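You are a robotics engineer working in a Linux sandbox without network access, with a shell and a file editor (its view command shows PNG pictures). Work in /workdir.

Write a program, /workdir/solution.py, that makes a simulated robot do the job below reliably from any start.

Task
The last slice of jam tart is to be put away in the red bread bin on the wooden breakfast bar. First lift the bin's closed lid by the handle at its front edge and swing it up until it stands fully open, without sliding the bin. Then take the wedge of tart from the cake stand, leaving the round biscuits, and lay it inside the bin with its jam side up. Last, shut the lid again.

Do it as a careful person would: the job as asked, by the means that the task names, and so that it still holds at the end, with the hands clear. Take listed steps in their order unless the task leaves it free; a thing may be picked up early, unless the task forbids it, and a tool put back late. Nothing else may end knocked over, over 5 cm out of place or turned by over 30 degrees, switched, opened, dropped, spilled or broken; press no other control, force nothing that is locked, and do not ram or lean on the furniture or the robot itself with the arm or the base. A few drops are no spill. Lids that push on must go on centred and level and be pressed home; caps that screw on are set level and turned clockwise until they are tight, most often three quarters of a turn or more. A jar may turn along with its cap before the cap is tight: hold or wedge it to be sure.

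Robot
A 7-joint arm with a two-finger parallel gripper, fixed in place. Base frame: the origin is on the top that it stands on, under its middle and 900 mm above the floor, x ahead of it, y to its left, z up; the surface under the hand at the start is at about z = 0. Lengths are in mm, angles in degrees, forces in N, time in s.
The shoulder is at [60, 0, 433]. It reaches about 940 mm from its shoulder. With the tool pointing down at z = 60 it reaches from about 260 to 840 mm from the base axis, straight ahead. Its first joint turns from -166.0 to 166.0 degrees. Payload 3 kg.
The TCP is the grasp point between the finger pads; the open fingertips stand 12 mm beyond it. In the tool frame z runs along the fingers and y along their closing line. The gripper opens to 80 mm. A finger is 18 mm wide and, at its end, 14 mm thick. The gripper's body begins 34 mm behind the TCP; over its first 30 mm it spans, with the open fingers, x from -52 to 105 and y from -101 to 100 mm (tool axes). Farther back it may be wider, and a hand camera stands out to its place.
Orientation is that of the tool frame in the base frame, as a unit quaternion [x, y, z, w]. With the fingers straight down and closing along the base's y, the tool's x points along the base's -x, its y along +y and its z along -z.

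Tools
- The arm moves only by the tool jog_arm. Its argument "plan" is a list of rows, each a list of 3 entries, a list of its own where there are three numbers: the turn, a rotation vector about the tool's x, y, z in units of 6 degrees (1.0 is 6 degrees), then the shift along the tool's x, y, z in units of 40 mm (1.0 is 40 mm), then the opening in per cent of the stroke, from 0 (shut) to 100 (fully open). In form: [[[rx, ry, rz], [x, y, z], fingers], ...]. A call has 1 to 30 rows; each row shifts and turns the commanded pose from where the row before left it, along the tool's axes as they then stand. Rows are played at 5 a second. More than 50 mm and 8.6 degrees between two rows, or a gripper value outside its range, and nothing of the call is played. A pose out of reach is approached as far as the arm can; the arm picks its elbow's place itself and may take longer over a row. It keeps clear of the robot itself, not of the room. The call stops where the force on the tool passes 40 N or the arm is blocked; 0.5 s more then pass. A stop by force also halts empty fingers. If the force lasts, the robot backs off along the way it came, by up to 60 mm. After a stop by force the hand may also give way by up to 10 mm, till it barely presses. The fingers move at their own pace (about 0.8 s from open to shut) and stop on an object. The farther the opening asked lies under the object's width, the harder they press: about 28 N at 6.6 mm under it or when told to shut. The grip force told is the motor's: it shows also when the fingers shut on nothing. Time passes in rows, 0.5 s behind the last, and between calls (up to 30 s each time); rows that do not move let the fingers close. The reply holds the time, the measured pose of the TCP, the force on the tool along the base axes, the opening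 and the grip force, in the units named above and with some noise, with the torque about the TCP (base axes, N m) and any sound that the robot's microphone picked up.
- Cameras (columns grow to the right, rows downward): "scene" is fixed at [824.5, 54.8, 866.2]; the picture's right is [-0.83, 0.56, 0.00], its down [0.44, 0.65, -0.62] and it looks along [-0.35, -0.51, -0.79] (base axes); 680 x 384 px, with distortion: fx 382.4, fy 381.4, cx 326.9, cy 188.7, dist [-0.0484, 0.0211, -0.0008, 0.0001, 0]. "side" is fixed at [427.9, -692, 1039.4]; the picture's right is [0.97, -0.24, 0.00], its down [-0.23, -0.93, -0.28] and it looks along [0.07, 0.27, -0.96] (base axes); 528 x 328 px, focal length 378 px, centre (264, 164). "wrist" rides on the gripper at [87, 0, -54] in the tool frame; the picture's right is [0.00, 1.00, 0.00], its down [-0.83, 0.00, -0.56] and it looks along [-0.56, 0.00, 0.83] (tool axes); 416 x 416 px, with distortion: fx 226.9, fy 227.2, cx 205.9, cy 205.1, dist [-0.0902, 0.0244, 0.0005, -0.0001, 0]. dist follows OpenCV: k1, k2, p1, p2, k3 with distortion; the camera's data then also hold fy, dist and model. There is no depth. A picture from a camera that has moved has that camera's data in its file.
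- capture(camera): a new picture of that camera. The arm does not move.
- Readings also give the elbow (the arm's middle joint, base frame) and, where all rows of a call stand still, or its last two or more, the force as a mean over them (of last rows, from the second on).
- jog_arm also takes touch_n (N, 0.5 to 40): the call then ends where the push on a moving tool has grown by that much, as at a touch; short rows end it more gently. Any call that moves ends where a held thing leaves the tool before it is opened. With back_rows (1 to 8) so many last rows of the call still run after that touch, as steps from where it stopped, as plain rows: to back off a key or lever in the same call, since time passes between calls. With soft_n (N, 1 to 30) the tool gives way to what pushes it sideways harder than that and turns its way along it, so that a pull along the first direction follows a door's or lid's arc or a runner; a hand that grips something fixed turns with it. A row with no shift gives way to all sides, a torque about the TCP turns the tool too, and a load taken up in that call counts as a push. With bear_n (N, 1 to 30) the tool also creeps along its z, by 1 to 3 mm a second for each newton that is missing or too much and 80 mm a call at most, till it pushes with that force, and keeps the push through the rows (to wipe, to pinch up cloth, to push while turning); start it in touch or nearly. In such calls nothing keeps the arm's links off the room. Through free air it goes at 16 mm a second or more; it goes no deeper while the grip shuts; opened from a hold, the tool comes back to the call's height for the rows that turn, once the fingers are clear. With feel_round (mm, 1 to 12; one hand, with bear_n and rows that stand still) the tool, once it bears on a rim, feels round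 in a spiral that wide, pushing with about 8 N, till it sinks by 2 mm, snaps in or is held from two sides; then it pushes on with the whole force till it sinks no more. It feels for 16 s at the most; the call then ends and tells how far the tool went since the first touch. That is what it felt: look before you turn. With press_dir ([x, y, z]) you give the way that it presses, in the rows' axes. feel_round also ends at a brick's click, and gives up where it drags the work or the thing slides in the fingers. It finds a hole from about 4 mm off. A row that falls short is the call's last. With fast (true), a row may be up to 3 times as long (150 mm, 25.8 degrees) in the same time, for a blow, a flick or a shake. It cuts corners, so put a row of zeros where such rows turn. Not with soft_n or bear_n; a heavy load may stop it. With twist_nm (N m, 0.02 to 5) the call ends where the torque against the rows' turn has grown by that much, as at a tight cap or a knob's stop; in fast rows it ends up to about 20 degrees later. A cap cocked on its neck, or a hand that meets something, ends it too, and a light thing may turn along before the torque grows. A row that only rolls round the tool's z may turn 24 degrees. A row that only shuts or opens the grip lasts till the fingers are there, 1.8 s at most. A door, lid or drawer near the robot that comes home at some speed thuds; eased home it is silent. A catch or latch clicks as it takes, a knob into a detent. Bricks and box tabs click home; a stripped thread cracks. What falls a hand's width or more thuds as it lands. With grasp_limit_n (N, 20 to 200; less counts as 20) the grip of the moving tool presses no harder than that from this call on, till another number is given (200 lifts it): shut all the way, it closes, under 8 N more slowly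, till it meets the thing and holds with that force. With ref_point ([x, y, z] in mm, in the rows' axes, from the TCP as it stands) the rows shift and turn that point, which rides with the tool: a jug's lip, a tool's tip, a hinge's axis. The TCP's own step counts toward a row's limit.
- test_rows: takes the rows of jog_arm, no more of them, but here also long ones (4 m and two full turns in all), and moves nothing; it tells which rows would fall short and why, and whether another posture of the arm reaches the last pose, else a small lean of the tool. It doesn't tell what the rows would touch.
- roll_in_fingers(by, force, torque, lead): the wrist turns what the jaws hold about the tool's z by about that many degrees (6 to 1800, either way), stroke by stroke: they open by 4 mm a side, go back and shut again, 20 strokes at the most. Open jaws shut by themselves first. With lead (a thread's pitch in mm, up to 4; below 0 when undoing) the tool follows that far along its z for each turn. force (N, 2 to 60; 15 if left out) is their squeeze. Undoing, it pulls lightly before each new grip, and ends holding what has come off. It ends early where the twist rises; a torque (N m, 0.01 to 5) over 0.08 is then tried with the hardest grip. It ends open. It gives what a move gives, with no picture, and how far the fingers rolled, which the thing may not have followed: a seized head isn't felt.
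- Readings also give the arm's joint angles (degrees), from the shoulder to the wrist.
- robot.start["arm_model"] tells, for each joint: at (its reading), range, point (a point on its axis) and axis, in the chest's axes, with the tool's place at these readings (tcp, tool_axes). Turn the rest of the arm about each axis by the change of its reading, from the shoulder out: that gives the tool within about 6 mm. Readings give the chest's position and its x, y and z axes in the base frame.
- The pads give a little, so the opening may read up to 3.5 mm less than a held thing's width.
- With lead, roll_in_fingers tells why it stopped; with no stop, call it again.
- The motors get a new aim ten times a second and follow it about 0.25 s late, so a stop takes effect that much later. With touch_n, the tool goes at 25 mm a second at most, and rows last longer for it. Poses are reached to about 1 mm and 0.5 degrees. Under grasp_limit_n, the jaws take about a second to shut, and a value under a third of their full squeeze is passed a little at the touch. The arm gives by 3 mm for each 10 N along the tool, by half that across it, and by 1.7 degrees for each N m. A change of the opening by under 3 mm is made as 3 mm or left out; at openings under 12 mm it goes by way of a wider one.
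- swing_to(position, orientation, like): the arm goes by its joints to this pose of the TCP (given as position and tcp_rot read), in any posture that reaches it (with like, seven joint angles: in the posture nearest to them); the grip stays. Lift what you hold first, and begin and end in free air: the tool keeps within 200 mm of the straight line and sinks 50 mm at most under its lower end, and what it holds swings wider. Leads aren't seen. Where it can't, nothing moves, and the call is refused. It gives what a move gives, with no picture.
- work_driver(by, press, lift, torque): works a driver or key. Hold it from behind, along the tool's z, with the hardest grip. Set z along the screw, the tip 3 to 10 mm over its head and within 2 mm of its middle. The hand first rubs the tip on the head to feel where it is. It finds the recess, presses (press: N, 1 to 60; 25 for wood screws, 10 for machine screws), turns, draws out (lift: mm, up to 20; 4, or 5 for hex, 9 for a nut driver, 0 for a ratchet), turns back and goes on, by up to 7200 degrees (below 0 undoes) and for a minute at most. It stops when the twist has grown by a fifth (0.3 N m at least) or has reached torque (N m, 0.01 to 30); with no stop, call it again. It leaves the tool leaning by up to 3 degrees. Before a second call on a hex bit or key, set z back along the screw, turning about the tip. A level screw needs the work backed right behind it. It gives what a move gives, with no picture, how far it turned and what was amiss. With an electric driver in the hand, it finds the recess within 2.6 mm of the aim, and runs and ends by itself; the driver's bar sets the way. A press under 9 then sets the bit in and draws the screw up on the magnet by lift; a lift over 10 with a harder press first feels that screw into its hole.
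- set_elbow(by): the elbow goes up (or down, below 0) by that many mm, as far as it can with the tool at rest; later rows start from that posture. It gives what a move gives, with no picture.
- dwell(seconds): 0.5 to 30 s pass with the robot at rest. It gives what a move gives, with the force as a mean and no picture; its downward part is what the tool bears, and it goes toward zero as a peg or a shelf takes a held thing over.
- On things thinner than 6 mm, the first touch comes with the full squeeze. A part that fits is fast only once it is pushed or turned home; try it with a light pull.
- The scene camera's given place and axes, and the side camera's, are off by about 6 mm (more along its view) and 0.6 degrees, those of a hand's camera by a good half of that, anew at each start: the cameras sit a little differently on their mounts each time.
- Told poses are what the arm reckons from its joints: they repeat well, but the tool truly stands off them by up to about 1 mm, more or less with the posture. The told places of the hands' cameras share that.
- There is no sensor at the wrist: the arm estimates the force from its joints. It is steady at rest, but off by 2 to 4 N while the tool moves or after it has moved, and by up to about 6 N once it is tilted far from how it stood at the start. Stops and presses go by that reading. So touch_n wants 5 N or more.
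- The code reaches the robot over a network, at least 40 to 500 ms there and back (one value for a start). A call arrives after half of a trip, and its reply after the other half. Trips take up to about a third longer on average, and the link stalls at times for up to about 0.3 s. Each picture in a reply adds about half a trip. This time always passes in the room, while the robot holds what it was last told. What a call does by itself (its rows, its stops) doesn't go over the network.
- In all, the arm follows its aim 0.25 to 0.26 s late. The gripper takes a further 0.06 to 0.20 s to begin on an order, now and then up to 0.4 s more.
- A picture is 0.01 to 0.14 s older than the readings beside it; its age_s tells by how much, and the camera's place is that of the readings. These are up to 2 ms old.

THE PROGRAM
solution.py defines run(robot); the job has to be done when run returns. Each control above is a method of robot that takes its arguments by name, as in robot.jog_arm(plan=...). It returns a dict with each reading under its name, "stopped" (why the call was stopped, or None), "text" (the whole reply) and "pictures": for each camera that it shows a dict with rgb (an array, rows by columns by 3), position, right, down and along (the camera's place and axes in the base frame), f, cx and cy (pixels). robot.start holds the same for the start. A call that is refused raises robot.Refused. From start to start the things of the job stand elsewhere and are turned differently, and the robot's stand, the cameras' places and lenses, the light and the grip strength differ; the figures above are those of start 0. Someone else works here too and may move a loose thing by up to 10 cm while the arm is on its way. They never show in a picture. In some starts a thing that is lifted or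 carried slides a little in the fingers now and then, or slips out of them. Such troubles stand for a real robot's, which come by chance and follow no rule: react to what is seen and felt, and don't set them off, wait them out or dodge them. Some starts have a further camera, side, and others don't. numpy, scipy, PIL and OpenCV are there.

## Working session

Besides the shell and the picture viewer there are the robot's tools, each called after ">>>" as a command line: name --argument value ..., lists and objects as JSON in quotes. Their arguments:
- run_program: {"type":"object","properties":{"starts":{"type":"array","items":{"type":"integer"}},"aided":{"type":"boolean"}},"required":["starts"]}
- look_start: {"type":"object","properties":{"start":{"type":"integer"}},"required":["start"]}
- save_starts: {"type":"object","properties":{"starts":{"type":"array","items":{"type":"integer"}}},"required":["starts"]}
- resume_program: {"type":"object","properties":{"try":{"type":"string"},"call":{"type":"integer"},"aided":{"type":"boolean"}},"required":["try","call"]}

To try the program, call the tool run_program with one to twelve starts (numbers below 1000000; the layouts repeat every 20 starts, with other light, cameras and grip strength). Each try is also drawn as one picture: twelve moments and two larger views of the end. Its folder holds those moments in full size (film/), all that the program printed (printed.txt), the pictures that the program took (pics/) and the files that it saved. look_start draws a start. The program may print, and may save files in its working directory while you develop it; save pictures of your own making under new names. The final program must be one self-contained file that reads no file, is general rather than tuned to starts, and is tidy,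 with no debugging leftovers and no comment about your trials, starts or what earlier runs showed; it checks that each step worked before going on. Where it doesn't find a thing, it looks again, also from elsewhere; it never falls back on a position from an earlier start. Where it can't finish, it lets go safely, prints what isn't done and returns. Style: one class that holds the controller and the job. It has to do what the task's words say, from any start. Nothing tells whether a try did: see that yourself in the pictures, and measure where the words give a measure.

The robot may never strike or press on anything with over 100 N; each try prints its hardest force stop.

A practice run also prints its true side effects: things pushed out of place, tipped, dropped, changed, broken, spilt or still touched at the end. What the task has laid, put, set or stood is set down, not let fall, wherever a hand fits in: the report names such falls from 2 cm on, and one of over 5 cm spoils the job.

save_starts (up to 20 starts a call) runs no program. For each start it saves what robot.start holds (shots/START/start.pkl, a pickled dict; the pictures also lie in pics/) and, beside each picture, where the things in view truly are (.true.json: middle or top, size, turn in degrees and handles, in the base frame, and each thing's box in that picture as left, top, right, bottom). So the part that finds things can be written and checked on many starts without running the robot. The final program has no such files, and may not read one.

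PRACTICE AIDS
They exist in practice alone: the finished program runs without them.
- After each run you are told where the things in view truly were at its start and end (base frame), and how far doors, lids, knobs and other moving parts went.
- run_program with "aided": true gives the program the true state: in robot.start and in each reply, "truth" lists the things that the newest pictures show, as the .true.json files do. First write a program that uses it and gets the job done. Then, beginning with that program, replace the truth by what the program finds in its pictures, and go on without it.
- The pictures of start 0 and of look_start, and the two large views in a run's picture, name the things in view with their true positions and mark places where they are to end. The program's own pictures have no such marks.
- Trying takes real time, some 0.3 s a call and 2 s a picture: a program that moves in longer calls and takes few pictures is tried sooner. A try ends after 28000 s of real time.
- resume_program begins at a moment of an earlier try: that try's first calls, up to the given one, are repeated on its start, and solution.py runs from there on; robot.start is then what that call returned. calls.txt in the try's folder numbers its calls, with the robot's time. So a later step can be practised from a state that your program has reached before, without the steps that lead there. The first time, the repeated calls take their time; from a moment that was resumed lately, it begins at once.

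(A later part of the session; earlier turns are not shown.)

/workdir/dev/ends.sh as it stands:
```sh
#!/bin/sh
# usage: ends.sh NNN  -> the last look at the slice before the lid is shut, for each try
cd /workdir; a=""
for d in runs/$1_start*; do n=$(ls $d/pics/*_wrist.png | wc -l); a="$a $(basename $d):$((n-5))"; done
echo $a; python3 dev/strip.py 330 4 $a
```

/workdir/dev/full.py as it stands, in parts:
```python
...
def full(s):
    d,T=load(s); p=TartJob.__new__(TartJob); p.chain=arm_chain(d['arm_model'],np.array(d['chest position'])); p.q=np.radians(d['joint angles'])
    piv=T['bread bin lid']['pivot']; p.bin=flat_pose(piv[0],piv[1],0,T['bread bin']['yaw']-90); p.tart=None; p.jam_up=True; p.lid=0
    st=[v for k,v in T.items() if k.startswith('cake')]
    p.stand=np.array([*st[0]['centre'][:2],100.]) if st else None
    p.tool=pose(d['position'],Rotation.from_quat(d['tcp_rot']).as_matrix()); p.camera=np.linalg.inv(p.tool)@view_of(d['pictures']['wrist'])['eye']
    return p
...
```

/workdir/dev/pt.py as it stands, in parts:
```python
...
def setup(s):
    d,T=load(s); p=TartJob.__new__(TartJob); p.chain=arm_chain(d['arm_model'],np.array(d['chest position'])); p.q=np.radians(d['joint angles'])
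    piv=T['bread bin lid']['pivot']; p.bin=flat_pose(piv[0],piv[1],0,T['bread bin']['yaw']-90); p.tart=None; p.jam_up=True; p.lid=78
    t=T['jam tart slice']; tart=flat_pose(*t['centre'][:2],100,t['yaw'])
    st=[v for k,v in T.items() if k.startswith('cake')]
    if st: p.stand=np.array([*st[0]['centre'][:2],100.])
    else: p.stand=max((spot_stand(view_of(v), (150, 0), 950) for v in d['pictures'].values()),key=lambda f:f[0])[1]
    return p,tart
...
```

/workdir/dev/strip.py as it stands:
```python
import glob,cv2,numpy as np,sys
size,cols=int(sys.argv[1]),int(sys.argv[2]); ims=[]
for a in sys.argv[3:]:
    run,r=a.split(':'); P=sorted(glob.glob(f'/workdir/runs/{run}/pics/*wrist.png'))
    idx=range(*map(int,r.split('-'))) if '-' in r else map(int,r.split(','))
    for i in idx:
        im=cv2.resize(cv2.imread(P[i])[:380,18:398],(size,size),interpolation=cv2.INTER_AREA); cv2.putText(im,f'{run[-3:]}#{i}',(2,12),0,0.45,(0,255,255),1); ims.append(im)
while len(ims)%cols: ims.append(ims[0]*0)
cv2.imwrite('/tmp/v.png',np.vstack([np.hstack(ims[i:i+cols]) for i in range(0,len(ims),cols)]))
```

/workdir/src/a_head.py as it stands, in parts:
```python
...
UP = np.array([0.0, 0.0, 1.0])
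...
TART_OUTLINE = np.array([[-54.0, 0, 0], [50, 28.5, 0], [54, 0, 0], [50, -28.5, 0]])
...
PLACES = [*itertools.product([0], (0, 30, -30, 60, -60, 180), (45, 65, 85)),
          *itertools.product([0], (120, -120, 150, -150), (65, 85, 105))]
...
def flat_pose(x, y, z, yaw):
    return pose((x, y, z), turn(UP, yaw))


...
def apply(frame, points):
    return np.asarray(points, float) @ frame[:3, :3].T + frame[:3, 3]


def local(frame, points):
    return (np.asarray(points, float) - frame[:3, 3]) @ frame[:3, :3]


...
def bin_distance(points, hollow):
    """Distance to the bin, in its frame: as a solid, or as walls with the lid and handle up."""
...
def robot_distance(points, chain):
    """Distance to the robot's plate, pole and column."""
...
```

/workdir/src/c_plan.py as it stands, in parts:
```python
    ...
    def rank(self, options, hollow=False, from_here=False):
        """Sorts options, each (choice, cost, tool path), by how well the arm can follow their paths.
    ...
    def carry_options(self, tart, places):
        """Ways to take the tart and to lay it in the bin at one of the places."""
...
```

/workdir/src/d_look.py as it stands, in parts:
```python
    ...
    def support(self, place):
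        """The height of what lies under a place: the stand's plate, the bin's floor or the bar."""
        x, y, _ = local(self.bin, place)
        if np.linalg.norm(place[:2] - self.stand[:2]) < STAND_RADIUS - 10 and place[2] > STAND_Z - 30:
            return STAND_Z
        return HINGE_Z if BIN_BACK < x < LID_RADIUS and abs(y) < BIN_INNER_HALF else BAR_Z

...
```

```bash
cd /workdir && cat src/e_job.py src/y_run.py
```

```text
    # ------------------------------------------------------------ the lid

    def grasp_handle(self, hold):
        """Goes in from the stand-off, aiming anew by each picture, and shuts the fingers on the handle."""
        planned = self.bin @ handle_grip(hold, self.lid)
        self.opening = HANDLE_OPENING
        for back in (55, 0):
            if not self.see_bin(self.look()):
                return False
            grip = self.bin @ handle_grip(hold, self.lid)
            if apart(grip, planned)[0] > 25:
                return False
            if not (self.glide([backed(grip, back)]) if back else self.feel([grip], 5, 12)):
                return False
        self.wait(0.5)
        self.fingers(0)
        self.wait(0.5)
        return self.has_handle()

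    def has_handle(self):
        return 5 < self.gap < 13 and self.squeeze > 8

    def note_lid(self, hold):
        """Takes the lid's angle from where the fingers hold its handle."""
        x, _, z = local(self.bin, apply(self.tool, local(handle_grip(hold, 0), handle_point(0, hold[-1]))))
        self.lid = float(np.clip(np.degrees(np.arctan2(z - HINGE_Z, x)) - HANDLE_ANGLE, 0, LID_OPEN))

    def swing_lid(self, hold, end):
        """Leads the held lid round its hinge, slowly at the last, and eases it against its stop."""
        def grips(angles):
            return [self.bin @ handle_grip(hold, angle) for angle in angles]

        way = np.sign(end - self.lid)
        for short, slow in ((50, False), (30, False), (10, False), (2, True)):
            if way * (end - self.lid) > short + 1:
                goals = grips(np.linspace(self.lid, end - way * short, 9)[1:])
                arrived = self.feel(goals, 2.5, 10, held=True) if slow else self.glide(goals, held=True)
                self.note_lid(hold)
                if not arrived or not self.has_handle():
                    return
        for _ in range(4):
            before = self.tool
            self.glide(grips([end + 1.5 * way]), step=0.6, held=True, touch_n=6)
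            self.note_lid(hold)
            if apart(self.tool, before)[0] < 1 or not self.has_handle():
                return

    def move_lid(self, end):
        """Takes the lid by its handle to the angle `end`. False if it doesn't get there."""
        for _ in range(3):
            hold = self.take_up(self.lid_options(self.lid, end))
            if hold is not None:
                stand_off = self.tool
                try:
                    if self.grasp_handle(hold):
                        self.swing_lid(hold, end)
                        stand_off = backed(self.tool, 90)
                finally:
                    self.fingers(HANDLE_OPENING)
                    self.glide(between(self.tool, stand_off, 4)[:1], step=8)
                    self.glide([stand_off])
            if hold is None or not self.see_bin(self.look()):
                self.study_bin()
            if self.lid_is(end, 1.5):
                return True
            if end == 0 and self.lid_is(5, 4):
                break
        return False

    # ------------------------------------------------------------ the tart

    def reach_tart(self, grip):
        """Lowers the open fingers round the tart, aiming anew by each picture. False if it isn't there."""
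        planned, jam_up = self.tart, self.jam_up
        for height in (50, 23, 0):
            if not self.see_tart(self.look()) or self.jam_up != jam_up:
                return False
            if np.any(np.greater(apart(self.tart, planned), (15, 12))):
                return False
            goal = self.over(self.tart, grip, height)
            arrived = self.glide([goal], step=12) if height else self.feel([goal], 3, 8)
            if not arrived and (height or apart(self.tool, goal)[0] > 6 or not self.glide([shifted(self.tool, UP)])):
                return False
        return self.see_held(np.linalg.inv(self.tool) @ self.tart)[2] > 0.25

    def pinch_tart(self, opening, enough):
        """Shuts the fingers to the opening and lets them settle; if they hardly press, it tries a little deeper.
        False if nothing is held."""
        opening = round(opening) + 0.1      # the jaws settle best on a whole millimetre
        least = opening - 2
        for _ in range(3):
            self.fingers(opening)
            forces = []
            while len(forces) < 5 or (max(forces[-5:]) > 3 and len(forces) < 16):
                self.wait(0.5)
                forces.append(self.squeeze)
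            self.opening = self.gap - 0.3       # any other opening could set the jaws moving again
            force = np.mean(forces[-5:])
            if force > enough:
                return True
            opening = max(opening - np.ceil((enough + 0.2 - force) / TART_STIFFNESS), least)
            self.fingers(self.opening + 4)
        return False

    def has_tart(self):
        """Whether the fingers still press on it. The grip is so light that one low reading tells nothing."""
        for _ in range(4):
            if self.squeeze > 0.35:
                return True
            self.wait(0.5)
        return False

    def move_held(self, goals, step, **how):
        """Carries the tart through the poses, going on after a light touch or a false alarm of its loss.
        False if it is lost or the hand gets no farther."""
        for _ in range(4):
            arrived = self.glide(goals, step=step, spin=3, **how)
            mild = any(words in (self.stopped or "") for words in ("held thing", "as was asked"))
            if not self.has_tart():
                return False
            if arrived or not mild:
                return arrived
            goals = self.remaining(goals)
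        return False

    def take_tart(self, grip, pinch, enough):
        """Goes down to the tart and pinches it at that x. Returns the tool's pose in its frame, or None."""
        self.opening = tart_width(pinch) + 4.5
        if not self.reach_tart(grip):
            return None
        taken = np.linalg.inv(self.tart) @ self.tool
        opening = tart_width(pinch + taken[0, 3] - grip[0, 3]) - self.squash
        return taken if self.pinch_tart(opening, enough) else None

    def carry_tart(self, path):
        """Lifts the tart, carries it along the path and sets it down. If it hangs badly at first or the way
        is barred, it is put back. False if it doesn't get to the end."""
        taken, sag = np.linalg.inv(path[0]) @ self.tart, 0.0
        for first, last, step in ((1, 2, 4), (2, 7, 12), (7, 11, 12), (11, 16, 12)):
            going = self.move_held([shifted(goal, min(sag, 15) * UP) for goal in path[first:last]], step)
            self.tart = upright(self.tool @ taken, self.support(self.tool[:3, 3]))
            if going and self.jam_up:       # plain pastry doesn't stand out enough from the wood to be judged
                tip, sag, _ = self.see_held(taken)
                if first == 1 and sag > 10:
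                    self.balance = np.clip(self.balance + np.clip(tip / 6, -3, 3), BALANCE - 5, BALANCE + 5)
                    going = False
            if not going:
                self.squash = min(self.squash + 0.2, SQUASH + 0.4)
                if self.has_tart():
                    self.move_held(self.remaining(path[::-1]), 4, touch_n=8)
                return False
        self.move_held(path[-1:], 2.5, touch_n=8)
        return True

    def move_tart(self, places):
        """Takes the tart from where it lies to one of the places in the bin. True if it was set down there."""
        choice = self.take_up(self.carry_options(self.tart, places), hollow=True)
        if choice is None:
            self.rake_tart()
            return False
        grip, route = choice
        taken = self.take_tart(grip, self.balance, LIGHT_PINCH)
        path = None if taken is None else self.carry_path(self.tart, taken, route)
        laid = path is not None and self.carry_tart(path)
        self.fingers(tart_width(self.balance) + 8)
        self.glide(self.way_out(path) if laid else [shifted(self.tool, 30 * UP)], step=12)
        return laid

    def turn_tart(self):
        """Turns the tart over where it lies. False if there is no room for that."""
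        choice = self.take_up(self.turn_options(self.tart), hollow=True)
        if choice is None:
            return False
        grip, way, away = choice
        taken = self.take_tart(grip, TURN_PINCH - 3, FIRM_PINCH)
        if taken is not None:
            path = list(self.tart @ turn_path(taken, way, away))
            if all(self.move_held(path[first:last], 6) for first, last in ((1, 5), (5, 8), (8, 14), (14, 16))):
                pivot = -self.see_held(np.linalg.inv(taken), TURN_PINCH)[0]
                self.feel(list(self.tart @ turn_path(taken, way, away, pivot))[16:], 5, 8)
        self.fingers(75)
        self.glide([backed(self.tool, 70)], step=10)
        return True

    def rake_tart(self):
        """Slides a fallen tart that the fingers can't get round into the open, each time in another direction."""
        if self.support(self.tart[:3, 3]) == STAND_Z:
            return
        path = self.take_up(self.rake_options(self.tart, next(self.rake_bearings)), hollow=True)
        if path is not None:
            self.fingers(4)
            there = self.feel(path[1:3], 4, 8)
            self.glide(path[4:] if there and self.feel(path[3:4], 4, 6) else [shifted(self.tool, 20 * UP)], step=10)

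    def tip_tart(self):
        """Lays a tart that has come to stand on an edge flat again, by a nudge: a slow push only slides it."""
        path = self.take_up(self.tip_options(self.tart), hollow=True)
        if path is None:
            raise RuntimeError("the tart stands on its edge out of the hand's reach")
        self.fingers(4)
        if self.feel(path[1:2], 4, 8):
            self.glide(path[2:3], step=49.5)
        self.glide([shifted(self.tool, 40 * UP)], step=10)
        self.tart = upright(self.tart, self.support(self.tart[:3, 3]))

    def put_tart(self):
        """Brings the tart into the bin, jam up. Wherever it has fallen, it is taken up and set down anew."""
        laid, found = False, []
        for _ in range(14):
            self.find_tart()
            if laid and self.tart_is_inside():
                return
            laid, found = False, found + [self.tart]
            if self.tart[2, 2] < 0.5:
                self.tip_tart()
            elif len(found) > 2 and max(apart(found[-3], self.tart)) < 4 and not self.lies_on(STAND_Z):
                self.rake_tart()
                found = []
            elif self.jam_up:
                laid = self.move_tart(PLACES)
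            elif self.support(self.tart[:3, 3]) != HINGE_Z or not self.turn_tart():
                self.move_tart(self.turning_places())
        self.find_tart()
        if not self.tart_is_inside():
            raise RuntimeError("the tart could not be laid in with its jam side up")

    # ------------------------------------------------------------ the whole job

    def let_go(self):
        """Sets down what the fingers still hold, opens them and draws the hand back."""
        if self.opening < 80 and self.has_tart():
            if not self.has_handle():
                drop = self.tool[2, 3] - TIP_LENGTH - self.support(self.tool[:3, 3])
                self.feel([shifted(self.tool, -drop * UP)], 4, 8)
            self.fingers(self.gap + 14)
            self.feel([backed(self.tool, 60)], 5, 10)

    def run(self):
        steps = ["open the lid", "lay the tart in the bin", "shut the lid"]
        done = 0
        try:
            self.survey(with_stand=True)
            self.study_bin()
            for _ in range(2):
                done = 0
                if not self.move_lid(LID_OPEN):
                    raise RuntimeError("the lid does not stand fully open")
                done = 1
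                self.put_tart()
                done = 2
                shut = self.move_lid(0.0)
                self.tart = None
                view = self.study_bin()
                if shut and self.lid_is(0, 1.5) and not self.see_tart(view):
                    print("Done: the tart lies in the bin and the lid is shut.")
                    return
            raise RuntimeError("the lid is not shut over the tart")
        except (RuntimeError, self.robot.Refused) as trouble:
            print(f"Not done: {', '.join(steps[done:])} ({trouble}).")
            self.let_go()


def run(robot):
    TartJob(robot).run()
```

```bash
cd /workdir && tail -8 src/a_head.py; sed -n 1,34p src/c_plan.py; cat src/b_ctl.py
```

```text
    column = rod_distance(points, shoulder * (1, 1, 0), shoulder - 60 * UP) - girth
    return np.minimum(plate, np.minimum(pole, column))


def shortfall(room, wanted):
    """A cost that is 0 with the wanted room and grows steeply as the room runs out."""
    lack = np.clip(1 - room / wanted, 0, None)
    return 10 * lack ** 2 + 1000 * (room < 0.1 * wanted)
    # ------------------------------------------------------------ planning

    def room(self, points, hollow):
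        """Distance from each point to the nearest thing. Unknown things are under CLUTTER_Z or over LAMP_Z."""
        rooms = [robot_distance(points, self.chain), LAMP_Z - points[..., 2]]
        if self.bin is None:
            rooms.append(points[..., 2] - CLUTTER_Z)
        else:
            at_bin = local(self.bin, points)
            out, _, ground = (0, 0, BAR_Z) if self.tart is None else local(self.bin, self.tart[:3, 3])
            clear, ground = max(CLEAR_X, out + 125), min(ground, BAR_Z)
            rooms += [bin_distance(at_bin, hollow),
                      points[..., 2] - np.interp(at_bin[..., 0], (clear, max(clear + 60, 560)), (ground, CLUTTER_Z))]
            if self.stand is not None:
                beyond = np.abs(at_bin[..., 1]) - abs(local(self.bin, self.stand)[1]) - STAND_RADIUS
                beyond = np.minimum(beyond, CLEAR_X - at_bin[..., 0])
                rooms.append(points[..., 2] - np.interp(beyond, (0, 80), (ground, BAR_CLUTTER_Z)))
        if self.stand is not None:
            rooms.append(stand_distance(points, self.stand, STAND_Z + 22))
        return np.min(rooms, axis=0)

    def hand_room(self, tools, hollow):
        return (self.room(carried(tools, HAND_BALLS[:, :3]), hollow) - HAND_BALLS[:, 3]).min(-1)

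    def open_hand_room(self, tools, hollow):
        return np.minimum(self.hand_room(tools, hollow), self.room(carried(tools, OPEN_TIPS), hollow).min(-1) - 12)

    def arm_room(self, q, hollow):
        """For each posture, how far the arm stays from things, and the hand from the upper arm."""
        tool, points, _, links = forward(self.chain, q)
        centres, radii = arm_balls(self.chain, links)
        to_upper_arm = rod_distance(carried(tool, HAND_BALLS[:, :3]), points[:, :1], points[:, 2:3]).min(-1) - 80
        return np.minimum((self.room(centres, hollow) - radii).min(-1), to_upper_arm)



class TartJob:
    """The robot's controller and the job."""

    def __init__(self, robot):
        self.robot = robot
        self.chain = arm_chain(robot.start["arm_model"], np.array(robot.start["chest position"]))
        self.note(robot.start)
        self.opening = 80.0
        self.cameras = list(robot.start["pictures"])
        self.camera = np.linalg.inv(self.tool) @ view_of(robot.start["pictures"]["wrist"])["eye"]
        self.mount = np.eye(4)      # from the hand camera's given pose to its true one
        self.pad_views, self.pad_scores = [], 0.0
        self.bin, self.bin_views, self.lid = None, [], 0.0
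        self.stand = None
        self.tart, self.jam_up = None, True
        self.balance, self.squash = BALANCE, SQUASH
        self.rake_bearings = itertools.cycle((0, 60, -60))
        self.chance = np.random.default_rng(0)

    # ------------------------------------------------------------ moving

    def note(self, reply):
        """Takes in the readings of a reply."""
        self.tool = pose(reply["position"], Rotation.from_quat(reply["tcp_rot"]).as_matrix())
        self.aim = self.tool
        self.q = np.radians(reply["joint angles"])
        self.gap, self.squeeze = reply["finger_gap"], reply["finger_force"]
        self.stopped = reply.get("stopped")

    def row(self, a, b):
        move = np.linalg.inv(a) @ b
        spin = Rotation.from_matrix(move[:3, :3]).as_rotvec(degrees=True)
        return [(spin / 6).tolist(), (move[:3, 3] / 40).tolist(), float(np.clip(self.opening / 0.8, 0, 100))]

    def glide(self, goals, step=30.0, spin=6.0, held=False, **how):
        """Moves the tool through the poses by rows of at most `step` and `spin`. False if it was stopped.
        While the hand is `held` by something, the rows go on from the last aim, not from the reading."""
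        poses = [self.aim if held else self.tool]
        for goal in goals:
            distance, angle = apart(poses[-1], goal)
            poses += between(poses[-1], goal, int(np.ceil(max(distance / step, angle / spin, 1e-6))))
        if "touch_n" in how and not held:
            poses += poses[-1:] * 2     # such a call returns at once, so let the arm catch up in it
        for first in range(1, len(poses), 30):
            part = [self.aim if held else self.tool] + poses[first:first + 30]
            self.note(self.robot.jog_arm(plan=[self.row(a, b) for a, b in zip(part, part[1:])], **how))
            if self.stopped:
                return False
            self.aim = part[-1]
        distance, angle = apart(self.tool, poses[-1])
        return distance < 12 and angle < 4

    def remaining(self, goals):
        """The goals that still lie ahead after a stop on the way through them."""
        nearest = int(np.argmin([apart(self.tool, goal)[0] for goal in goals]))
        if nearest + 1 < len(goals):
            nearest += apart(self.tool, goals[nearest + 1])[0] <= apart(goals[nearest], goals[nearest + 1])[0]
        return goals[nearest:]

    def feel(self, goals, step, touch, held=False):
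        """Moves gently through the poses. A touch is tried again; False if the tool then gets no farther."""
        for attempt in range(6):
            before = self.tool
            if self.glide(goals, step=step, held=held, touch_n=touch):
                return True
            if apart(self.tool, goals[-1])[0] < 0.7:
                return True
            if attempt and apart(self.tool, before)[0] < 2.5:
                break
            goals = self.remaining(goals)
        return False

    def fingers(self, opening):
        """Opens or shuts the fingers with the arm at rest."""
        aim, self.opening = self.aim, opening
        self.note(self.robot.jog_arm(plan=[self.row(aim, aim)]))
        if not self.stopped:
            self.aim = aim

    def wait(self, seconds):
        aim = self.aim
        self.note(self.robot.dwell(seconds=seconds))
        self.aim = aim

    def swing(self, marks):
        """Goes by the joints through the postures. False if the arm doesn't get to the last one."""
        for a, b in zip(marks, marks[1:]):
            for q in np.linspace(a, b, 1 + int(np.ceil(np.abs(b - a).max() / np.radians(50))))[1:]:
                tool = forward(self.chain, q[None])[0][0]
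                try:
                    self.note(self.robot.swing_to(position=tool[:3, 3].tolist(), like=np.degrees(q).tolist(),
                                                  orientation=Rotation.from_matrix(tool[:3, :3]).as_quat().tolist()))
                except self.robot.Refused:
                    return False
                if self.stopped:
                    return False
        return True

    def in_reach(self, goals):
        """Asks the robot whether it can take the tool through these poses from where it is."""
        poses = [self.tool] + list(goals)
        reply = self.robot.test_rows(plan=[self.row(a, b) for a, b in zip(poses, poses[1:])])
        return "every row is in reach" in reply["text"]

    def take_up(self, options, hollow=False):
        """Goes to the start of the best option that the arm can follow to its end, and returns its choice.
        Options that no plain way leads to are tried last, by a detour."""
        best = []
        for choice, postures in self.rank(options, hollow):
            if len(best) < 6 and all(np.abs(postures[0] - other[0]).max() >= 0.3 for _, other in best):
                best.append((choice, postures))
        for find_way in (self.transit, self.detour):
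            barred = []
            for choice, postures in best:
                marks, path = find_way(postures[0], self.lid > LID_OPEN - 5), forward(self.chain, postures)[0]
                if marks is None:
                    barred.append((choice, postures))
                elif self.swing(marks) and (len(path) == 1 or self.in_reach(path[1:])):
                    return choice
            best = barred
        return None
```

```bash
cd /workdir && cat src/d_look.py; cat dev/full.py dev/pt.py src/r7.py src/z_res.py
```

```text
    # ------------------------------------------------------------ looking

    def look(self, camera="wrist"):
        """A new view. One from the hand is corrected for the camera's seat and has the fingers masked."""
        view = view_of(self.robot.capture(camera=camera)["pictures"][camera])
        if camera == "wrist":
            if len(self.pad_views) < 9 and self.squeeze < 0.5:
                self.calibrate(dict(lens=view["lens"], light=view["light"], gap=self.gap))
            view["hand"] = view["eye"] @ np.linalg.inv(self.camera)
            view["eye"] = view["eye"] @ self.mount
            mask_hand(view, np.linalg.inv(self.camera @ self.mount), self.gap)
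        return view

    def calibrate(self, view):
        """Works out how the hand's camera sits on its mount from where the finger pads show."""
        seen, (points, directions) = np.linalg.inv(self.camera), pad_edges(view["gap"])
        normals = across(view, seen, points, directions)[1]
        spots = pixels(view, apply(seen, points) - MOUNT_SHIFTS[:, None])
        soft = cv2.GaussianBlur(view["light"], (0, 0), 1.5)
        self.pad_scores += (sample(soft, spots + 3 * normals) - sample(soft, spots - 3 * normals)).mean(axis=1)
        self.pad_views.append(view)
        rough = pose(MOUNT_SHIFTS[self.pad_scores.argmax()])
        values, share = fit_edges(self.pad_views, "light", lambda view, _: pad_edges(view["gap"]),
                                  lambda values, _: np.linalg.inv(self.camera @ rough @ nudge(values)),
                                  np.array([6, 6, 6, 0.4, 0.4, 0.4]), (4, 2, 2))
        if share > 0.5:
            self.mount = rough @ nudge(values)

    def look_from_above(self, target, distance, facing=None):
        """Takes the open hand to where its camera sees the target. False if it can't get there."""
        if self.opening < 80:
            self.fingers(80)
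        return self.take_up(self.view_options(target, distance, facing), hollow=self.lid_is(LID_OPEN, 5)) is not None

    def survey(self, with_stand):
        """Finds the bin roughly, and the stand if asked: with all cameras, from here and then from elsewhere."""
        bin_found, stand_found = False, not with_stand
        for bearing in (None, 0, 50, -50, 100, -100):
            if bearing is not None and not self.look_from_above(turn(UP, bearing) @ (600, 0, STAND_Z), 520):
                continue
            views = [self.look(camera) for camera in self.cameras]
            if not bin_found:
                share, frame = max((spot_bin(view, self.lid) for view in views), key=lambda find: find[0])
                if share > 0.6:
                    self.bin, self.bin_views, bin_found = frame, [], True
            if not stand_found:
                share, middle = max((spot_stand(view, (150, 0), 950) for view in views), key=lambda find: find[0])
                if share > 0.25:
                    self.stand, stand_found = middle, True
            if bin_found and stand_found:
                return
        raise RuntimeError("the cake stand was not found" if bin_found else "the bread bin was not found")

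    def see_bin(self, view):
        """Refines the bin's pose and the lid's angle by a view from the hand. False if it isn't as expected."""
        def fit(views, guess):
            return fit_model(views, "red", [view["model"] for view in views], 8, guess,
                             (15, 15, 0.3, 0.03, 0.03, 4), (16, 8, 4, 2))

        view["model"] = bin_model(self.lid)
        frame, share = fit([view], self.bin)
        lid = lid_angle(view, frame, self.lid)
        if lid is None:
            return False
        if self.lid_is(lid, 3):
            lid = self.lid
        else:
            view["model"] = bin_model(lid)
            frame, share = fit([view], self.bin)
        if share < 0.5:
            return False
        unmoved = apart(frame, self.bin)[0] < 8
        self.bin_views = self.bin_views[-3:] * bool(unmoved) + [view]
        self.bin, self.lid = upright(fit(self.bin_views, frame)[0], 0), lid
        return True

    def study_bin(self):
        """Measures the bin and its lid from above, searching anew if need be. Returns the view."""
        for distance in (420, 500, 360):
            self.look_from_above(apply(self.bin, (70, 0, 130)), distance, -self.bin[:3, :3] @ (0.55, 0, 0.83))
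            view = self.look()
            if self.see_bin(view):
                return view
            self.survey(with_stand=False)
        raise RuntimeError("the bread bin could not be measured")

    def lid_is(self, angle, within):
        return abs(self.lid - angle) <= within

    def support(self, place):
        """The height of what lies under a place: the stand's plate, the bin's floor or the bar."""
        x, y, _ = local(self.bin, place)
        if np.linalg.norm(place[:2] - self.stand[:2]) < STAND_RADIUS - 10 and place[2] > STAND_Z - 30:
            return STAND_Z
        return HINGE_Z if BIN_BACK < x < LID_RADIUS and abs(y) < BIN_INNER_HALF else BAR_Z

    def see_tart(self, view):
        """Finds the tart and which side is up, where it was or anywhere in the view. False if it doesn't show."""
        def fit(jam_up, guess):
            frame, share = fit_tart([view], jam_up, guess, LYING_FLAT)
            sure = share > 0.6 and has_tart_colours(view, jam_up, frame)
            return share * sure, jam_up, guess @ upright(np.linalg.inv(guess) @ frame, 0)

        finds = [(0.0, True, None) if self.tart is None else fit(self.jam_up, self.tart)]
        if finds[0][0] < 0.7:
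            for jam_up, guess in tart_guesses(view, STAND_Z) + tart_guesses(view, BAR_Z):
                spot = pixels(view, local(view["eye"], apply(guess, TART_TOP * UP)))
                floor = max(self.support(on_level(view, spot, z + TART_TOP)) for z in (STAND_Z, HINGE_Z))
                for z in (floor, floor / 2, 0.0) if floor == BAR_Z else (floor,):
                    finds.append(fit(jam_up, flat_pose(*on_level(view, spot, z + TART_TOP)[:2], z, yaw_of(guess))))
        share, jam_up, frame = max(finds, key=lambda find: find[0])
        if share:
            self.tart, self.jam_up = frame, jam_up
        return share > 0

    def lies_on(self, floor):
        return all(self.support(corner) == floor for corner in apply(self.tart, TART_OUTLINE))

    def measure_tart(self, view):
        """Looks at a tart that may lie aslant, or at any height, from two more sides. False if they disagree."""
        views = [view]
        for side in (0.45, -0.45):
            if self.look_from_above(self.tart[:3, 3], 220, -self.bin[:3, :3] @ (0.35, side, 0.82)):
                views.append(self.look())
        sight = self.tart[:3, 3] - view["eye"][:3, 3]
        frame, share = max((fit_tart(views, self.jam_up, shifted(self.tart, sight * rise / sight[2]), LYING_ANYHOW)
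                            for rise in (0, -12, 12)), key=lambda find: find[1])
        for z in (0.0, self.support(apply(frame, (BALANCE, 0, 0)) + 5 * self.bin[:3, 0])):
            if np.all(np.less(apart(frame, upright(frame, z)), (10, 12) if z == HINGE_Z else (5, 4))):
                frame = upright(fit_tart(views, self.jam_up, upright(frame, z), LYING_FLAT)[0], z)
        in_clutter = local(self.bin, frame[:3, 3])[0] > CLEAR_X     # other things there may look a little like it
        if share > (0.7 if in_clutter else 0.45):
            self.tart = frame
            return True
        if in_clutter:
            self.tart = None
        return False

    def find_tart(self):
        """Looks for the tart where it was last seen, then on the stand, in the bin and around them."""
        into_bin = -self.bin[:3, :3] @ (0.6, 0, 0.8)
        side = np.sign(local(self.bin, self.stand)[1])
        places = [(self.stand, None)]
        places += [(apply(self.bin, (x, side * y, BAR_Z)), into_bin) for x, y in SEARCH_ON_BAR]
        places += [(apply(self.bin, (x, side * y, 0)), None) for x, y in SEARCH_ON_COUNTER]
        if self.tart is not None:
            places.insert(0, (self.tart[:3, 3], None if self.lies_on(STAND_Z) else into_bin))
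        views = []
        for distance in (320, 230):
            for place, facing in places:
                if self.look_from_above(place, distance, facing):
                    view = self.look()
                    views.append(view)
                    share, middle = spot_stand(view, self.stand, 120)
                    if share > 0.4:
                        self.stand = middle
                    if self.see_tart(view) and (self.lies_on(STAND_Z) or self.lies_on(HINGE_Z)
                                                or self.measure_tart(view)):
                        return
            frame = spot_edgewise(views)
            if frame is not None:
                self.tart, self.jam_up = frame, False
                return
        raise RuntimeError("the tart is nowhere to be seen")

    def see_held(self, taken, pinch=BALANCE):
        """How the tart, once at `taken` in the tool frame, sits between the fingers now: by how many degrees
        its crust has tipped down, how far its lowest point has sunk, and how well that matches the view."""
        view = self.look()
        level, tips = view["hand"] @ taken, np.arange(-48, 33, 4)
        frames = [level @ turned_about((pinch, 0, TART_THICK / 2), (0, 1, 0), tip) for tip in tips]
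        matches = tart_matches(view, self.jam_up, frames)
        best = np.argmax(matches - 0.001 * np.abs(tips))
        lowest = carried(np.array([level, frames[best]]), TART_OUTLINE)[..., 2].min(axis=1)
        return tips[best], max(lowest[0] - lowest[1], 0.0), matches[best]

    def tart_is_inside(self):
        """Whether the tart lies jam up on the bin's floor, clear of the lid's way."""
        front = local(self.bin, apply(self.tart, TART_OUTLINE))[:, 0].max()
        return self.jam_up and self.lies_on(HINGE_Z) and front < LID_RADIUS - 7
exec(open('/workdir/dev/pt.py').read().split("if __name__")[0])
def full(s):
    d,T=load(s); p=TartJob.__new__(TartJob); p.chain=arm_chain(d['arm_model'],np.array(d['chest position'])); p.q=np.radians(d['joint angles'])
    piv=T['bread bin lid']['pivot']; p.bin=flat_pose(piv[0],piv[1],0,T['bread bin']['yaw']-90); p.tart=None; p.jam_up=True; p.lid=0
    st=[v for k,v in T.items() if k.startswith('cake')]
    p.stand=np.array([*st[0]['centre'][:2],100.]) if st else None
    p.tool=pose(d['position'],Rotation.from_quat(d['tcp_rot']).as_matrix()); p.camera=np.linalg.inv(p.tool)@view_of(d['pictures']['wrist'])['eye']
    return p
import os
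ALL=sorted(int(x) for x in os.listdir('/workdir/shots'))
import sys,time; sys.path.insert(0,'/workdir/dev')
from kin import load
import pickle,glob
exec(''.join(open(f'/workdir/src/{n}.py').read() for n in ('a_head','a2_see','b_ctl','c_plan','d_look','e_job')).replace("        cost += worst\n","        cost += worst; self.costs=np.sort(cost)\n"))
np.set_printoptions(precision=0,suppress=True,linewidth=200)
def setup(s):
    d,T=load(s); p=TartJob.__new__(TartJob); p.chain=arm_chain(d['arm_model'],np.array(d['chest position'])); p.q=np.radians(d['joint angles'])
    piv=T['bread bin lid']['pivot']; p.bin=flat_pose(piv[0],piv[1],0,T['bread bin']['yaw']-90); p.tart=None; p.jam_up=True; p.lid=78
    t=T['jam tart slice']; tart=flat_pose(*t['centre'][:2],100,t['yaw'])
    st=[v for k,v in T.items() if k.startswith('cake')]
    if st: p.stand=np.array([*st[0]['centre'][:2],100.])
    else: p.stand=max((spot_stand(view_of(v), (150, 0), 950) for v in d['pictures'].values()),key=lambda f:f[0])[1]
    return p,tart
if __name__=='__main__':
  for s in range(20):
    p,tart=setup(s); out=[]
    for h in range(-45,46,15):
        r=p.rank([((d,c[1]),cost,path) for d in (105,120,132) for c,cost,path in p.turn_options(p.bin@flat_pose(d,0,HINGE_Z,h),0)],hollow=True)
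        out.append(f'{p.costs[0]:3.0f}({r[0][0][0]},{r[0][0][1]:2d})' if r else '     -     ')
    print(f'{s:2d}',*out,local(p.bin,(0,0,0))[:2],local(p.bin,p.stand)[:2])
  path=np.array(p.turn_options(p.bin@flat_pose(120,0,HINGE_Z,0))[0][2]); print(p.hand_room(path,True)); print(local(p.bin,path[:,:3,3]).T)
def run(robot):
    st = pickle.load(open('/workdir/shots/9/start.pkl', 'rb'))
    class R:
        start = st
    job = Dev.__new__(Dev); job.__init__(R); job.robot = robot
    job.note(robot.dwell(seconds=0.5)); job.opening = job.gap; job.lid = 78.0
    job.camera = np.linalg.inv(job.tool) @ view_of(robot.capture(camera='wrist')['pictures']['wrist'])['eye']
    job.cameras = ['scene', 'wrist']
    job.glide([shifted(job.tool, 200 * UP)]); job.fingers(80)
    job.bin = flat_pose(395, 673, 0, -133) @ pose((-44, 0, 0)); job.stand = np.array([693., 385, 100])
    try:
        job.study_bin(); job.study_bin(); job.tart = flat_pose(480, 330, 20, 0)
        job.put_tart(); print('Done: in')
    finally: pickle.dump(job.shots, open('shots.pkl', 'wb'))

def resumed(robot, folder, cls=None):
    """dev only: a job that goes on from a moment of an earlier try"""
    import re
    cls = cls or Dev
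    S = pickle.load(open(f'/workdir/runs/{folder}/shots.pkl', 'rb'))
    st = pickle.load(open('/workdir/shots/%d/start.pkl' % (int(folder.split('start')[1]) % 20), 'rb'))
    now = robot.start
    class R:
        start = st
    job = cls.__new__(cls); job.__init__(R); job.robot = robot
    s = [s for s in S if s['by'] == 'reach_tart'][-1]
    job.camera, job.mount, job.bin, job.stand, job.tart, job.lid = s['camera'], s['mount'], s['bin'], s['stand'], s['tart'], s['lid']
    job.pad_views = [0] * 9
    job.note(robot.dwell(seconds=0.5)); job.opening = job.gap - 0.3
    return job
```

```bash
cd /workdir && dev/ends.sh 072
```

```text
072_start270:15 072_start271:50 072_start272:15 072_start273:15 072_start274:32 072_start275:40 072_start276:18 072_start277:40 072_start278:40 072_start279:15
```

View /tmp/v.png

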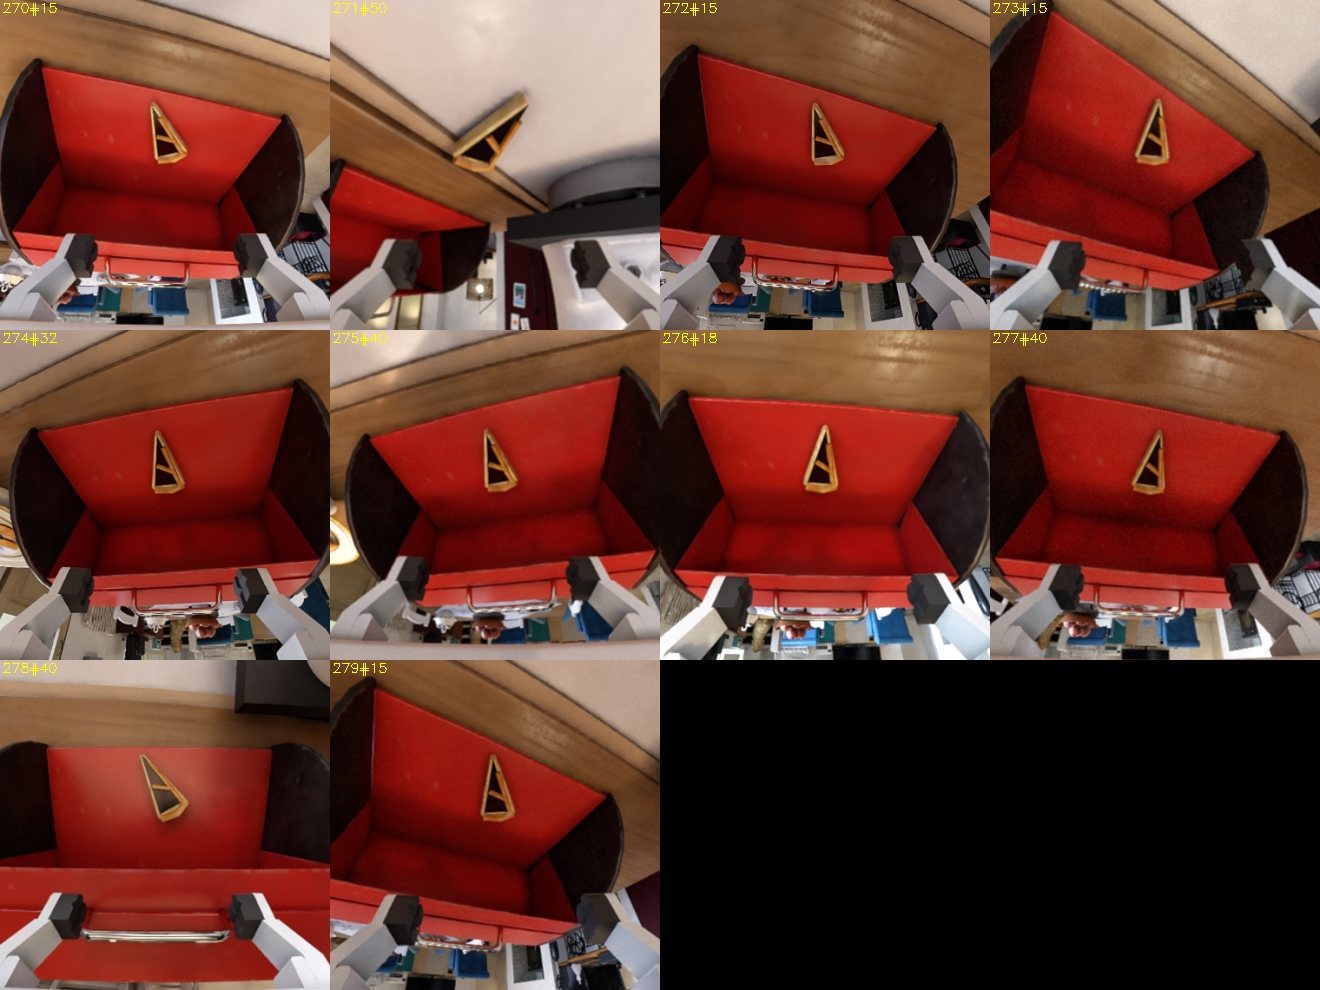

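```bash
cd /workdir && ls runs/072_start271 runs/072_start274; for s in 274 275 277 278 271; do echo == $s; cat runs/072_start$s/printed.txt; done; sed -n 40,90p runs/072_start271/calls.txt | cut -c1-220
```

```text
runs/072_start271:
calls.txt
film
film.png
pics
printed.txt
solution.py

runs/072_start274:
calls.txt
film
film.png
pics
printed.txt
solution.py
== 274
Done: the tart lies in the bin and the lid is shut.
== 275
Done: the tart lies in the bin and the lid is shut.
== 277
Done: the tart lies in the bin and the lid is shut.
== 278
Done: the tart lies in the bin and the lid is shut.
== 271
Not done: lay the tart in the bin, shut the lid (the tart could not be laid in with its jam side up).
40 62.0 s jog_arm
41 63.1 s dwell
42 64.3 s dwell
43 65.4 s dwell
44 66.6 s dwell
45 67.7 s dwell
46 69.1 s jog_arm
47 70.5 s jog_arm
48 71.6 s dwell
49 72.8 s dwell
50 73.9 s dwell
51 75.1 s dwell
52 76.2 s dwell
53 78.1 s jog_arm
54 78.2 s capture
55 84.1 s jog_arm
56 84.3 s capture
57 88.4 s jog_arm
58 89.5 s dwell
59 90.7 s dwell
60 91.8 s dwell
61 93.0 s dwell
62 94.1 s dwell
63 95.3 s dwell
64 96.4 s dwell
65 97.6 s dwell
66 98.6 s jog_arm
67 99.9 s jog_arm
68 101.2 s jog_arm
69 103.5 s swing_to
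70 105.5 s swing_to
71 107.5 s swing_to
72 107.7 s capture
73 111.5 s swing_to
74 113.4 s swing_to
75 115.3 s swing_to
76 115.5 s capture
77 117.6 s swing_to
78 119.4 s swing_to
79 121.1 s swing_to
80 121.3 s capture
81 126.3 s swing_to
82 126.4 s test_rows
83 127.9 s jog_arm
84 133.9 s jog_arm
85 137.4 s jog_arm
86 138.7 s jog_arm
87 140.1 s jog_arm
88 141.8 s swing_to
89 143.7 s swing_to
90 145.6 s swing_to
```

```bash
cd /workdir && nproc && free -g | head -2 && ls dev && cat > dev/cover.py <<'EOF'
exec(open('/workdir/dev/full.py').read())
import multiprocessing as mp, sys
def one(a):
    s,x,y,h=a
    p=full(s); p.lid=78; p.balance=13
    if p.stand is None: p.stand=setup(s)[0].stand
    side=np.sign(local(p.bin,p.stand)[1])
    pos=apply(p.bin,(x,side*y,0))
    z=p.support(pos); 
    if x>300: z=0
    t=p.bin@flat_pose(x,side*y,z,h); p.tart=t
    c=apply(t,TART_OUTLINE)
    if robot_distance(c,p.chain).min()<2 or bin_distance(local(p.bin,c+8*UP),True).min()<1: return (a,'x')
    r=p.rank(p.carry_options(t,PLACES),hollow=True)
    return (a,p.costs[0] if r else None)
if __name__=='__main__':
    L=[int(v) for v in sys.argv[1].split(',')]
    XS=(100,160,210,250,290,340); YS=(-60,0,60,120,170,220,280); HS=range(0,360,45)
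    with mp.Pool() as pool: R=dict(pool.map(one,[(s,x,y,h) for s in L for x in XS for y in YS for h in HS],chunksize=8))
    for s in L:
        p=full(s); 
        if p.stand is None: p.stand=setup(s)[0].stand
        side=np.sign(local(p.bin,p.stand)[1])
        print('layout',s,'robot',local(p.bin,(0,0,0))[:2]*(1,side),'stand',local(p.bin,p.stand)[:2]*(1,side),'side',side, 'plate corners',(local(p.bin,[(155,-135,0),(155,220,0)])[:,:2]*(1,side)).ravel())
        print('     ',*[f'{y:8d}' for y in YS])
        for x in XS:
            print(f'{x:5d}',*[''.join('x' if (v:=R[s,x,y,h])=='x' else '-' if v is None else str(min(int(v/5),9)) for h in HS) for y in YS])
EOF
export OMP_NUM_THREADS=1 OPENBLAS_NUM_THREADS=1; time python3 dev/cover.py 11
```

```text
2
               total        used        free      shared  buff/cache   available
Mem:               3           0           3           0           0           3
a.png
cam.py
ch.py
cl.py
cov.py
cov2.py
crop.py
ed.py
edge.py
ends.sh
ev.py
ev10.py
ev11.py
ev12.py
ev13.py
ev14.py
ev15.py
ev16.py
ev17.py
ev18.py
ev19.py
ev2.py
ev3.py
ev4.py
ev5.py
ev6.py
ev7.py
ev8.py
ev9.py
exp12.py
exp_bal.py
full.py
gaphead.py
head.py
kin.py
lib.py
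lint.py
m_scene0.png
m_scene1.png
m_side0.png
m_side1.png
m_wrist.png
mont.py
mounts.pkl
ortho.py
ov.py
pad.py
plantest.py
plantest2.py
pole.py
pole2.py
pole3.py
pole4.py
pt.py
pt10.py
pt11.py
pt12.py
pt13.py
pt14.py
pt15.py
pt16.py
pt2.py
pt3.py
pt4.py
pt5.py
pt6.py
pt7.py
pt8.py
pt9.py
room.py
set.py
shape.py
shape2.py
show.py
sol_020.py
strip.py
summ.py
t1.py
t2.py
t3.py
t4.py
t5.py
t6.py
t7.py
t8.py
t9.py
tart_g.pkl
tart_g0.5.pkl
tart_g1.0.pkl
top.py
v.py
layout 11 robot [ 460. -127.] stand [114. 400.] side 1.0 plate corners [ 303.    5.  309. -350.]
           -60        0       60      120      170      220      280
  100 -5---4-- -4-543-- 2---4--- -------- -x-x---- -x-x-x-x --------
  160 22322-4- -52-344- 2-4-3--- 4-4----2 ---x---- -x---x-- --------
  210 ---3---7 -------7 4---3--- 4-5-3--- 4-6x---- -x---x-- --------
  250 xx--x--x x---x--x -------- -------- -------- 4--33--3 --------
  290 xxxxxxxx x--xx-xx -------x -------- -------- 2-233-22 4--14--2
  340 xxxxxxxx xxxxxxxx --x--xxx -------- -------- 24443222 34413432
real	4m7.213s
user	6m59.551s
sys	0m52.027s
```

```bash
cd /workdir && sed -e 's/    r=p.rank(p.carry_options(t,PLACES),hollow=True)/    r=p.rank([(0,c,[p.over(t,g,85),t@g,shifted(t@g,30*UP)]) for c,f,l in TART_GRIPS for g in [tart_grip(f,l,13)]],hollow=True)/' dev/cover.py > dev/cover0.py; export OMP_NUM_THREADS=1 OPENBLAS_NUM_THREADS=1; time python3 dev/cover0.py 11,6,13,16,18,19,0
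```

```text
layout 11 robot [ 460. -127.] stand [114. 400.] side 1.0 plate corners [ 303.    5.  309. -350.]
           -60        0       60      120      170      220      280
  100 -2---3-- -2-3-2-3 1---1--- -------- -x-x---- -x-x-x-x --------
  160 11211211 -10-211- 01020101 3-22--11 --1x--2- -x---x-- --------
  210 2--132-2 233213-1 01010111 0-010-00 1-1x--21 -x---x-- --------
  250 xx--x--x x-41x--x 2-120-11 01110100 00200020 1--11--0 --------
  290 xxxxxxxx x--xx-xx 2-223-2x 01110010 00000000 0-000300 0--00-40
  340 xxxxxxxx xxxxxxxx --x2-xxx 00110011 00000000 00000000 00000100
layout 6 robot [ 365. -240.] stand [ 95. 436.] side 1.0 plate corners [ 223.  -92.  192. -445.]
           -60        0       60      120      170      220      280
  100 13--22-- 12--22-- 0---1--- -------- -x-x---- -x-x-x-x --------
  160 1-111-2- 11031101 00000100 3-00--10 ---x---- -x---x1- --------
  210 3-2x4-xx 21113111 00000000 0-000-00 00-x-1-0 1x0-1x0- --------
  250 --xx-xxx -111-111 00000000 00000100 00-000-0 00000000 1--01-10
  290 -xx--xxx -112-112 00000000 00000000 00000000 00000000 03000300
  340 -xx--xxx 3111-112 00000000 00000000 00000000 00000000 00000000
layout 13 robot [ 413. -270.] stand [ 89. 399.] side 1.0 plate corners [ 247. -149.  278. -503.]
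           -60        0       60      120      170      220      280
  100 12--12-- 01--12-- 0---0--- -------- -x-x---- -x-x-x-x --------
  160 01020111 00010000 00000000 3-00--00 --1x--2- -x---x-- --------
  210 11112111 00000000 00000000 0-000-00 0-2x--20 2x---x-- --------
  250 32222211 00000000 00000000 00000100 00-00020 0-100--0 2--13--0
  290 -222-222 00100000 00000000 00000000 00000000 00000000 0--00--0
  340 -222-222 00000000 00000000 00000000 00000000 00000000 00000000
layout 16 robot [ 447. -328.] stand [107. 393.] side 1.0 plate corners [ 283. -204.  308. -558.]
           -60        0       60      120      170      220      280
  100 01--02-- 01--02-- 0---0--- -------- -x-x---- -x-x-x-x --------
  160 00010000 00000000 00000000 3-00--00 --2x--3- -x---x-- --------
  210 00000000 00000000 00000000 0-000-00 1--x---0 -x---x-- --------
  250 00000000 00000000 00000000 00000100 00-000-0 1--01--0 --------
  290 00100000 00000000 00000000 00000000 00000000 03000100 0--00--0
  340 00100000 00000000 00000000 00000000 00000000 00000000 00000000
layout 18 robot [ 351. -232.] stand [122. 454.] side 1.0 plate corners [ 196.  -97.  196. -452.]
           -60        0       60      120      170      220      280
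  100 1---1--- 12--22-- 0---1--- -------- -x-x---- -x-x-x-x --------
  160 2-1x--2x -123-112 00110100 3-10--10 ---x---- -x1--x1- --------
  210 --xx-xxx -121-111 00000000 0-000-00 00-x-1-0 1x0-1x0- --1---0-
  250 -xxx-xxx -122-111 00000000 00000100 00-000-0 00000000 2-002-00
  290 -xxx-xxx -122-112 00000000 00000000 00000000 00000000 0-000-00
  340 -xxx-xxx -122-112 00000000 00000000 00000000 00000000 00000000
layout 19 robot [ 364. -342.] stand [117. 360.] side 1.0 plate corners [ 219. -197.  194. -551.]
           -60        0       60      120      170      220      280
  100 11--12-- 01--02-- 0---0--- -------- -x-x---- -x-x-x-x --------
  160 01110000 00000000 00000000 --00--00 ---x---- -x---x-- --------
  210 00000000 00000000 00000000 0-000-00 ---x---0 -x---x-- --------
  250 00100000 00000000 00000000 00000100 1--01--0 -------1 --------
  290 00100000 00000000 00000000 00000000 01000000 0--00--0 1------1
  340 00000000 00000000 00000000 00000000 00000000 00000000 01-00230
layout 0 robot [885.  33.] stand [167. 382.] side 1.0 plate corners [ 682.   65.  870. -236.]
           -60        0       60      120      170      220      280
  100 01--02-- 01-202-1 0--20--1 -------2 -x-x---- -x-x-x-x --------
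  160 00000000 00000000 00000000 3-00--00 --1x--1- -x---x-- --------
  210 00000000 00000000 00000000 0-000-00 --2x--20 -x---x-- --------
  250 00000000 00000000 00000000 00000100 --10--10 -------- --------
  290 00000000 00000000 00000000 00000000 02001300 --20--10 --------
  340 00000000 00000000 00000000 00000000 00000000 0-000-00 0--01--0
real	7m19.836s
user	13m45.941s
sys	0m33.892s
```

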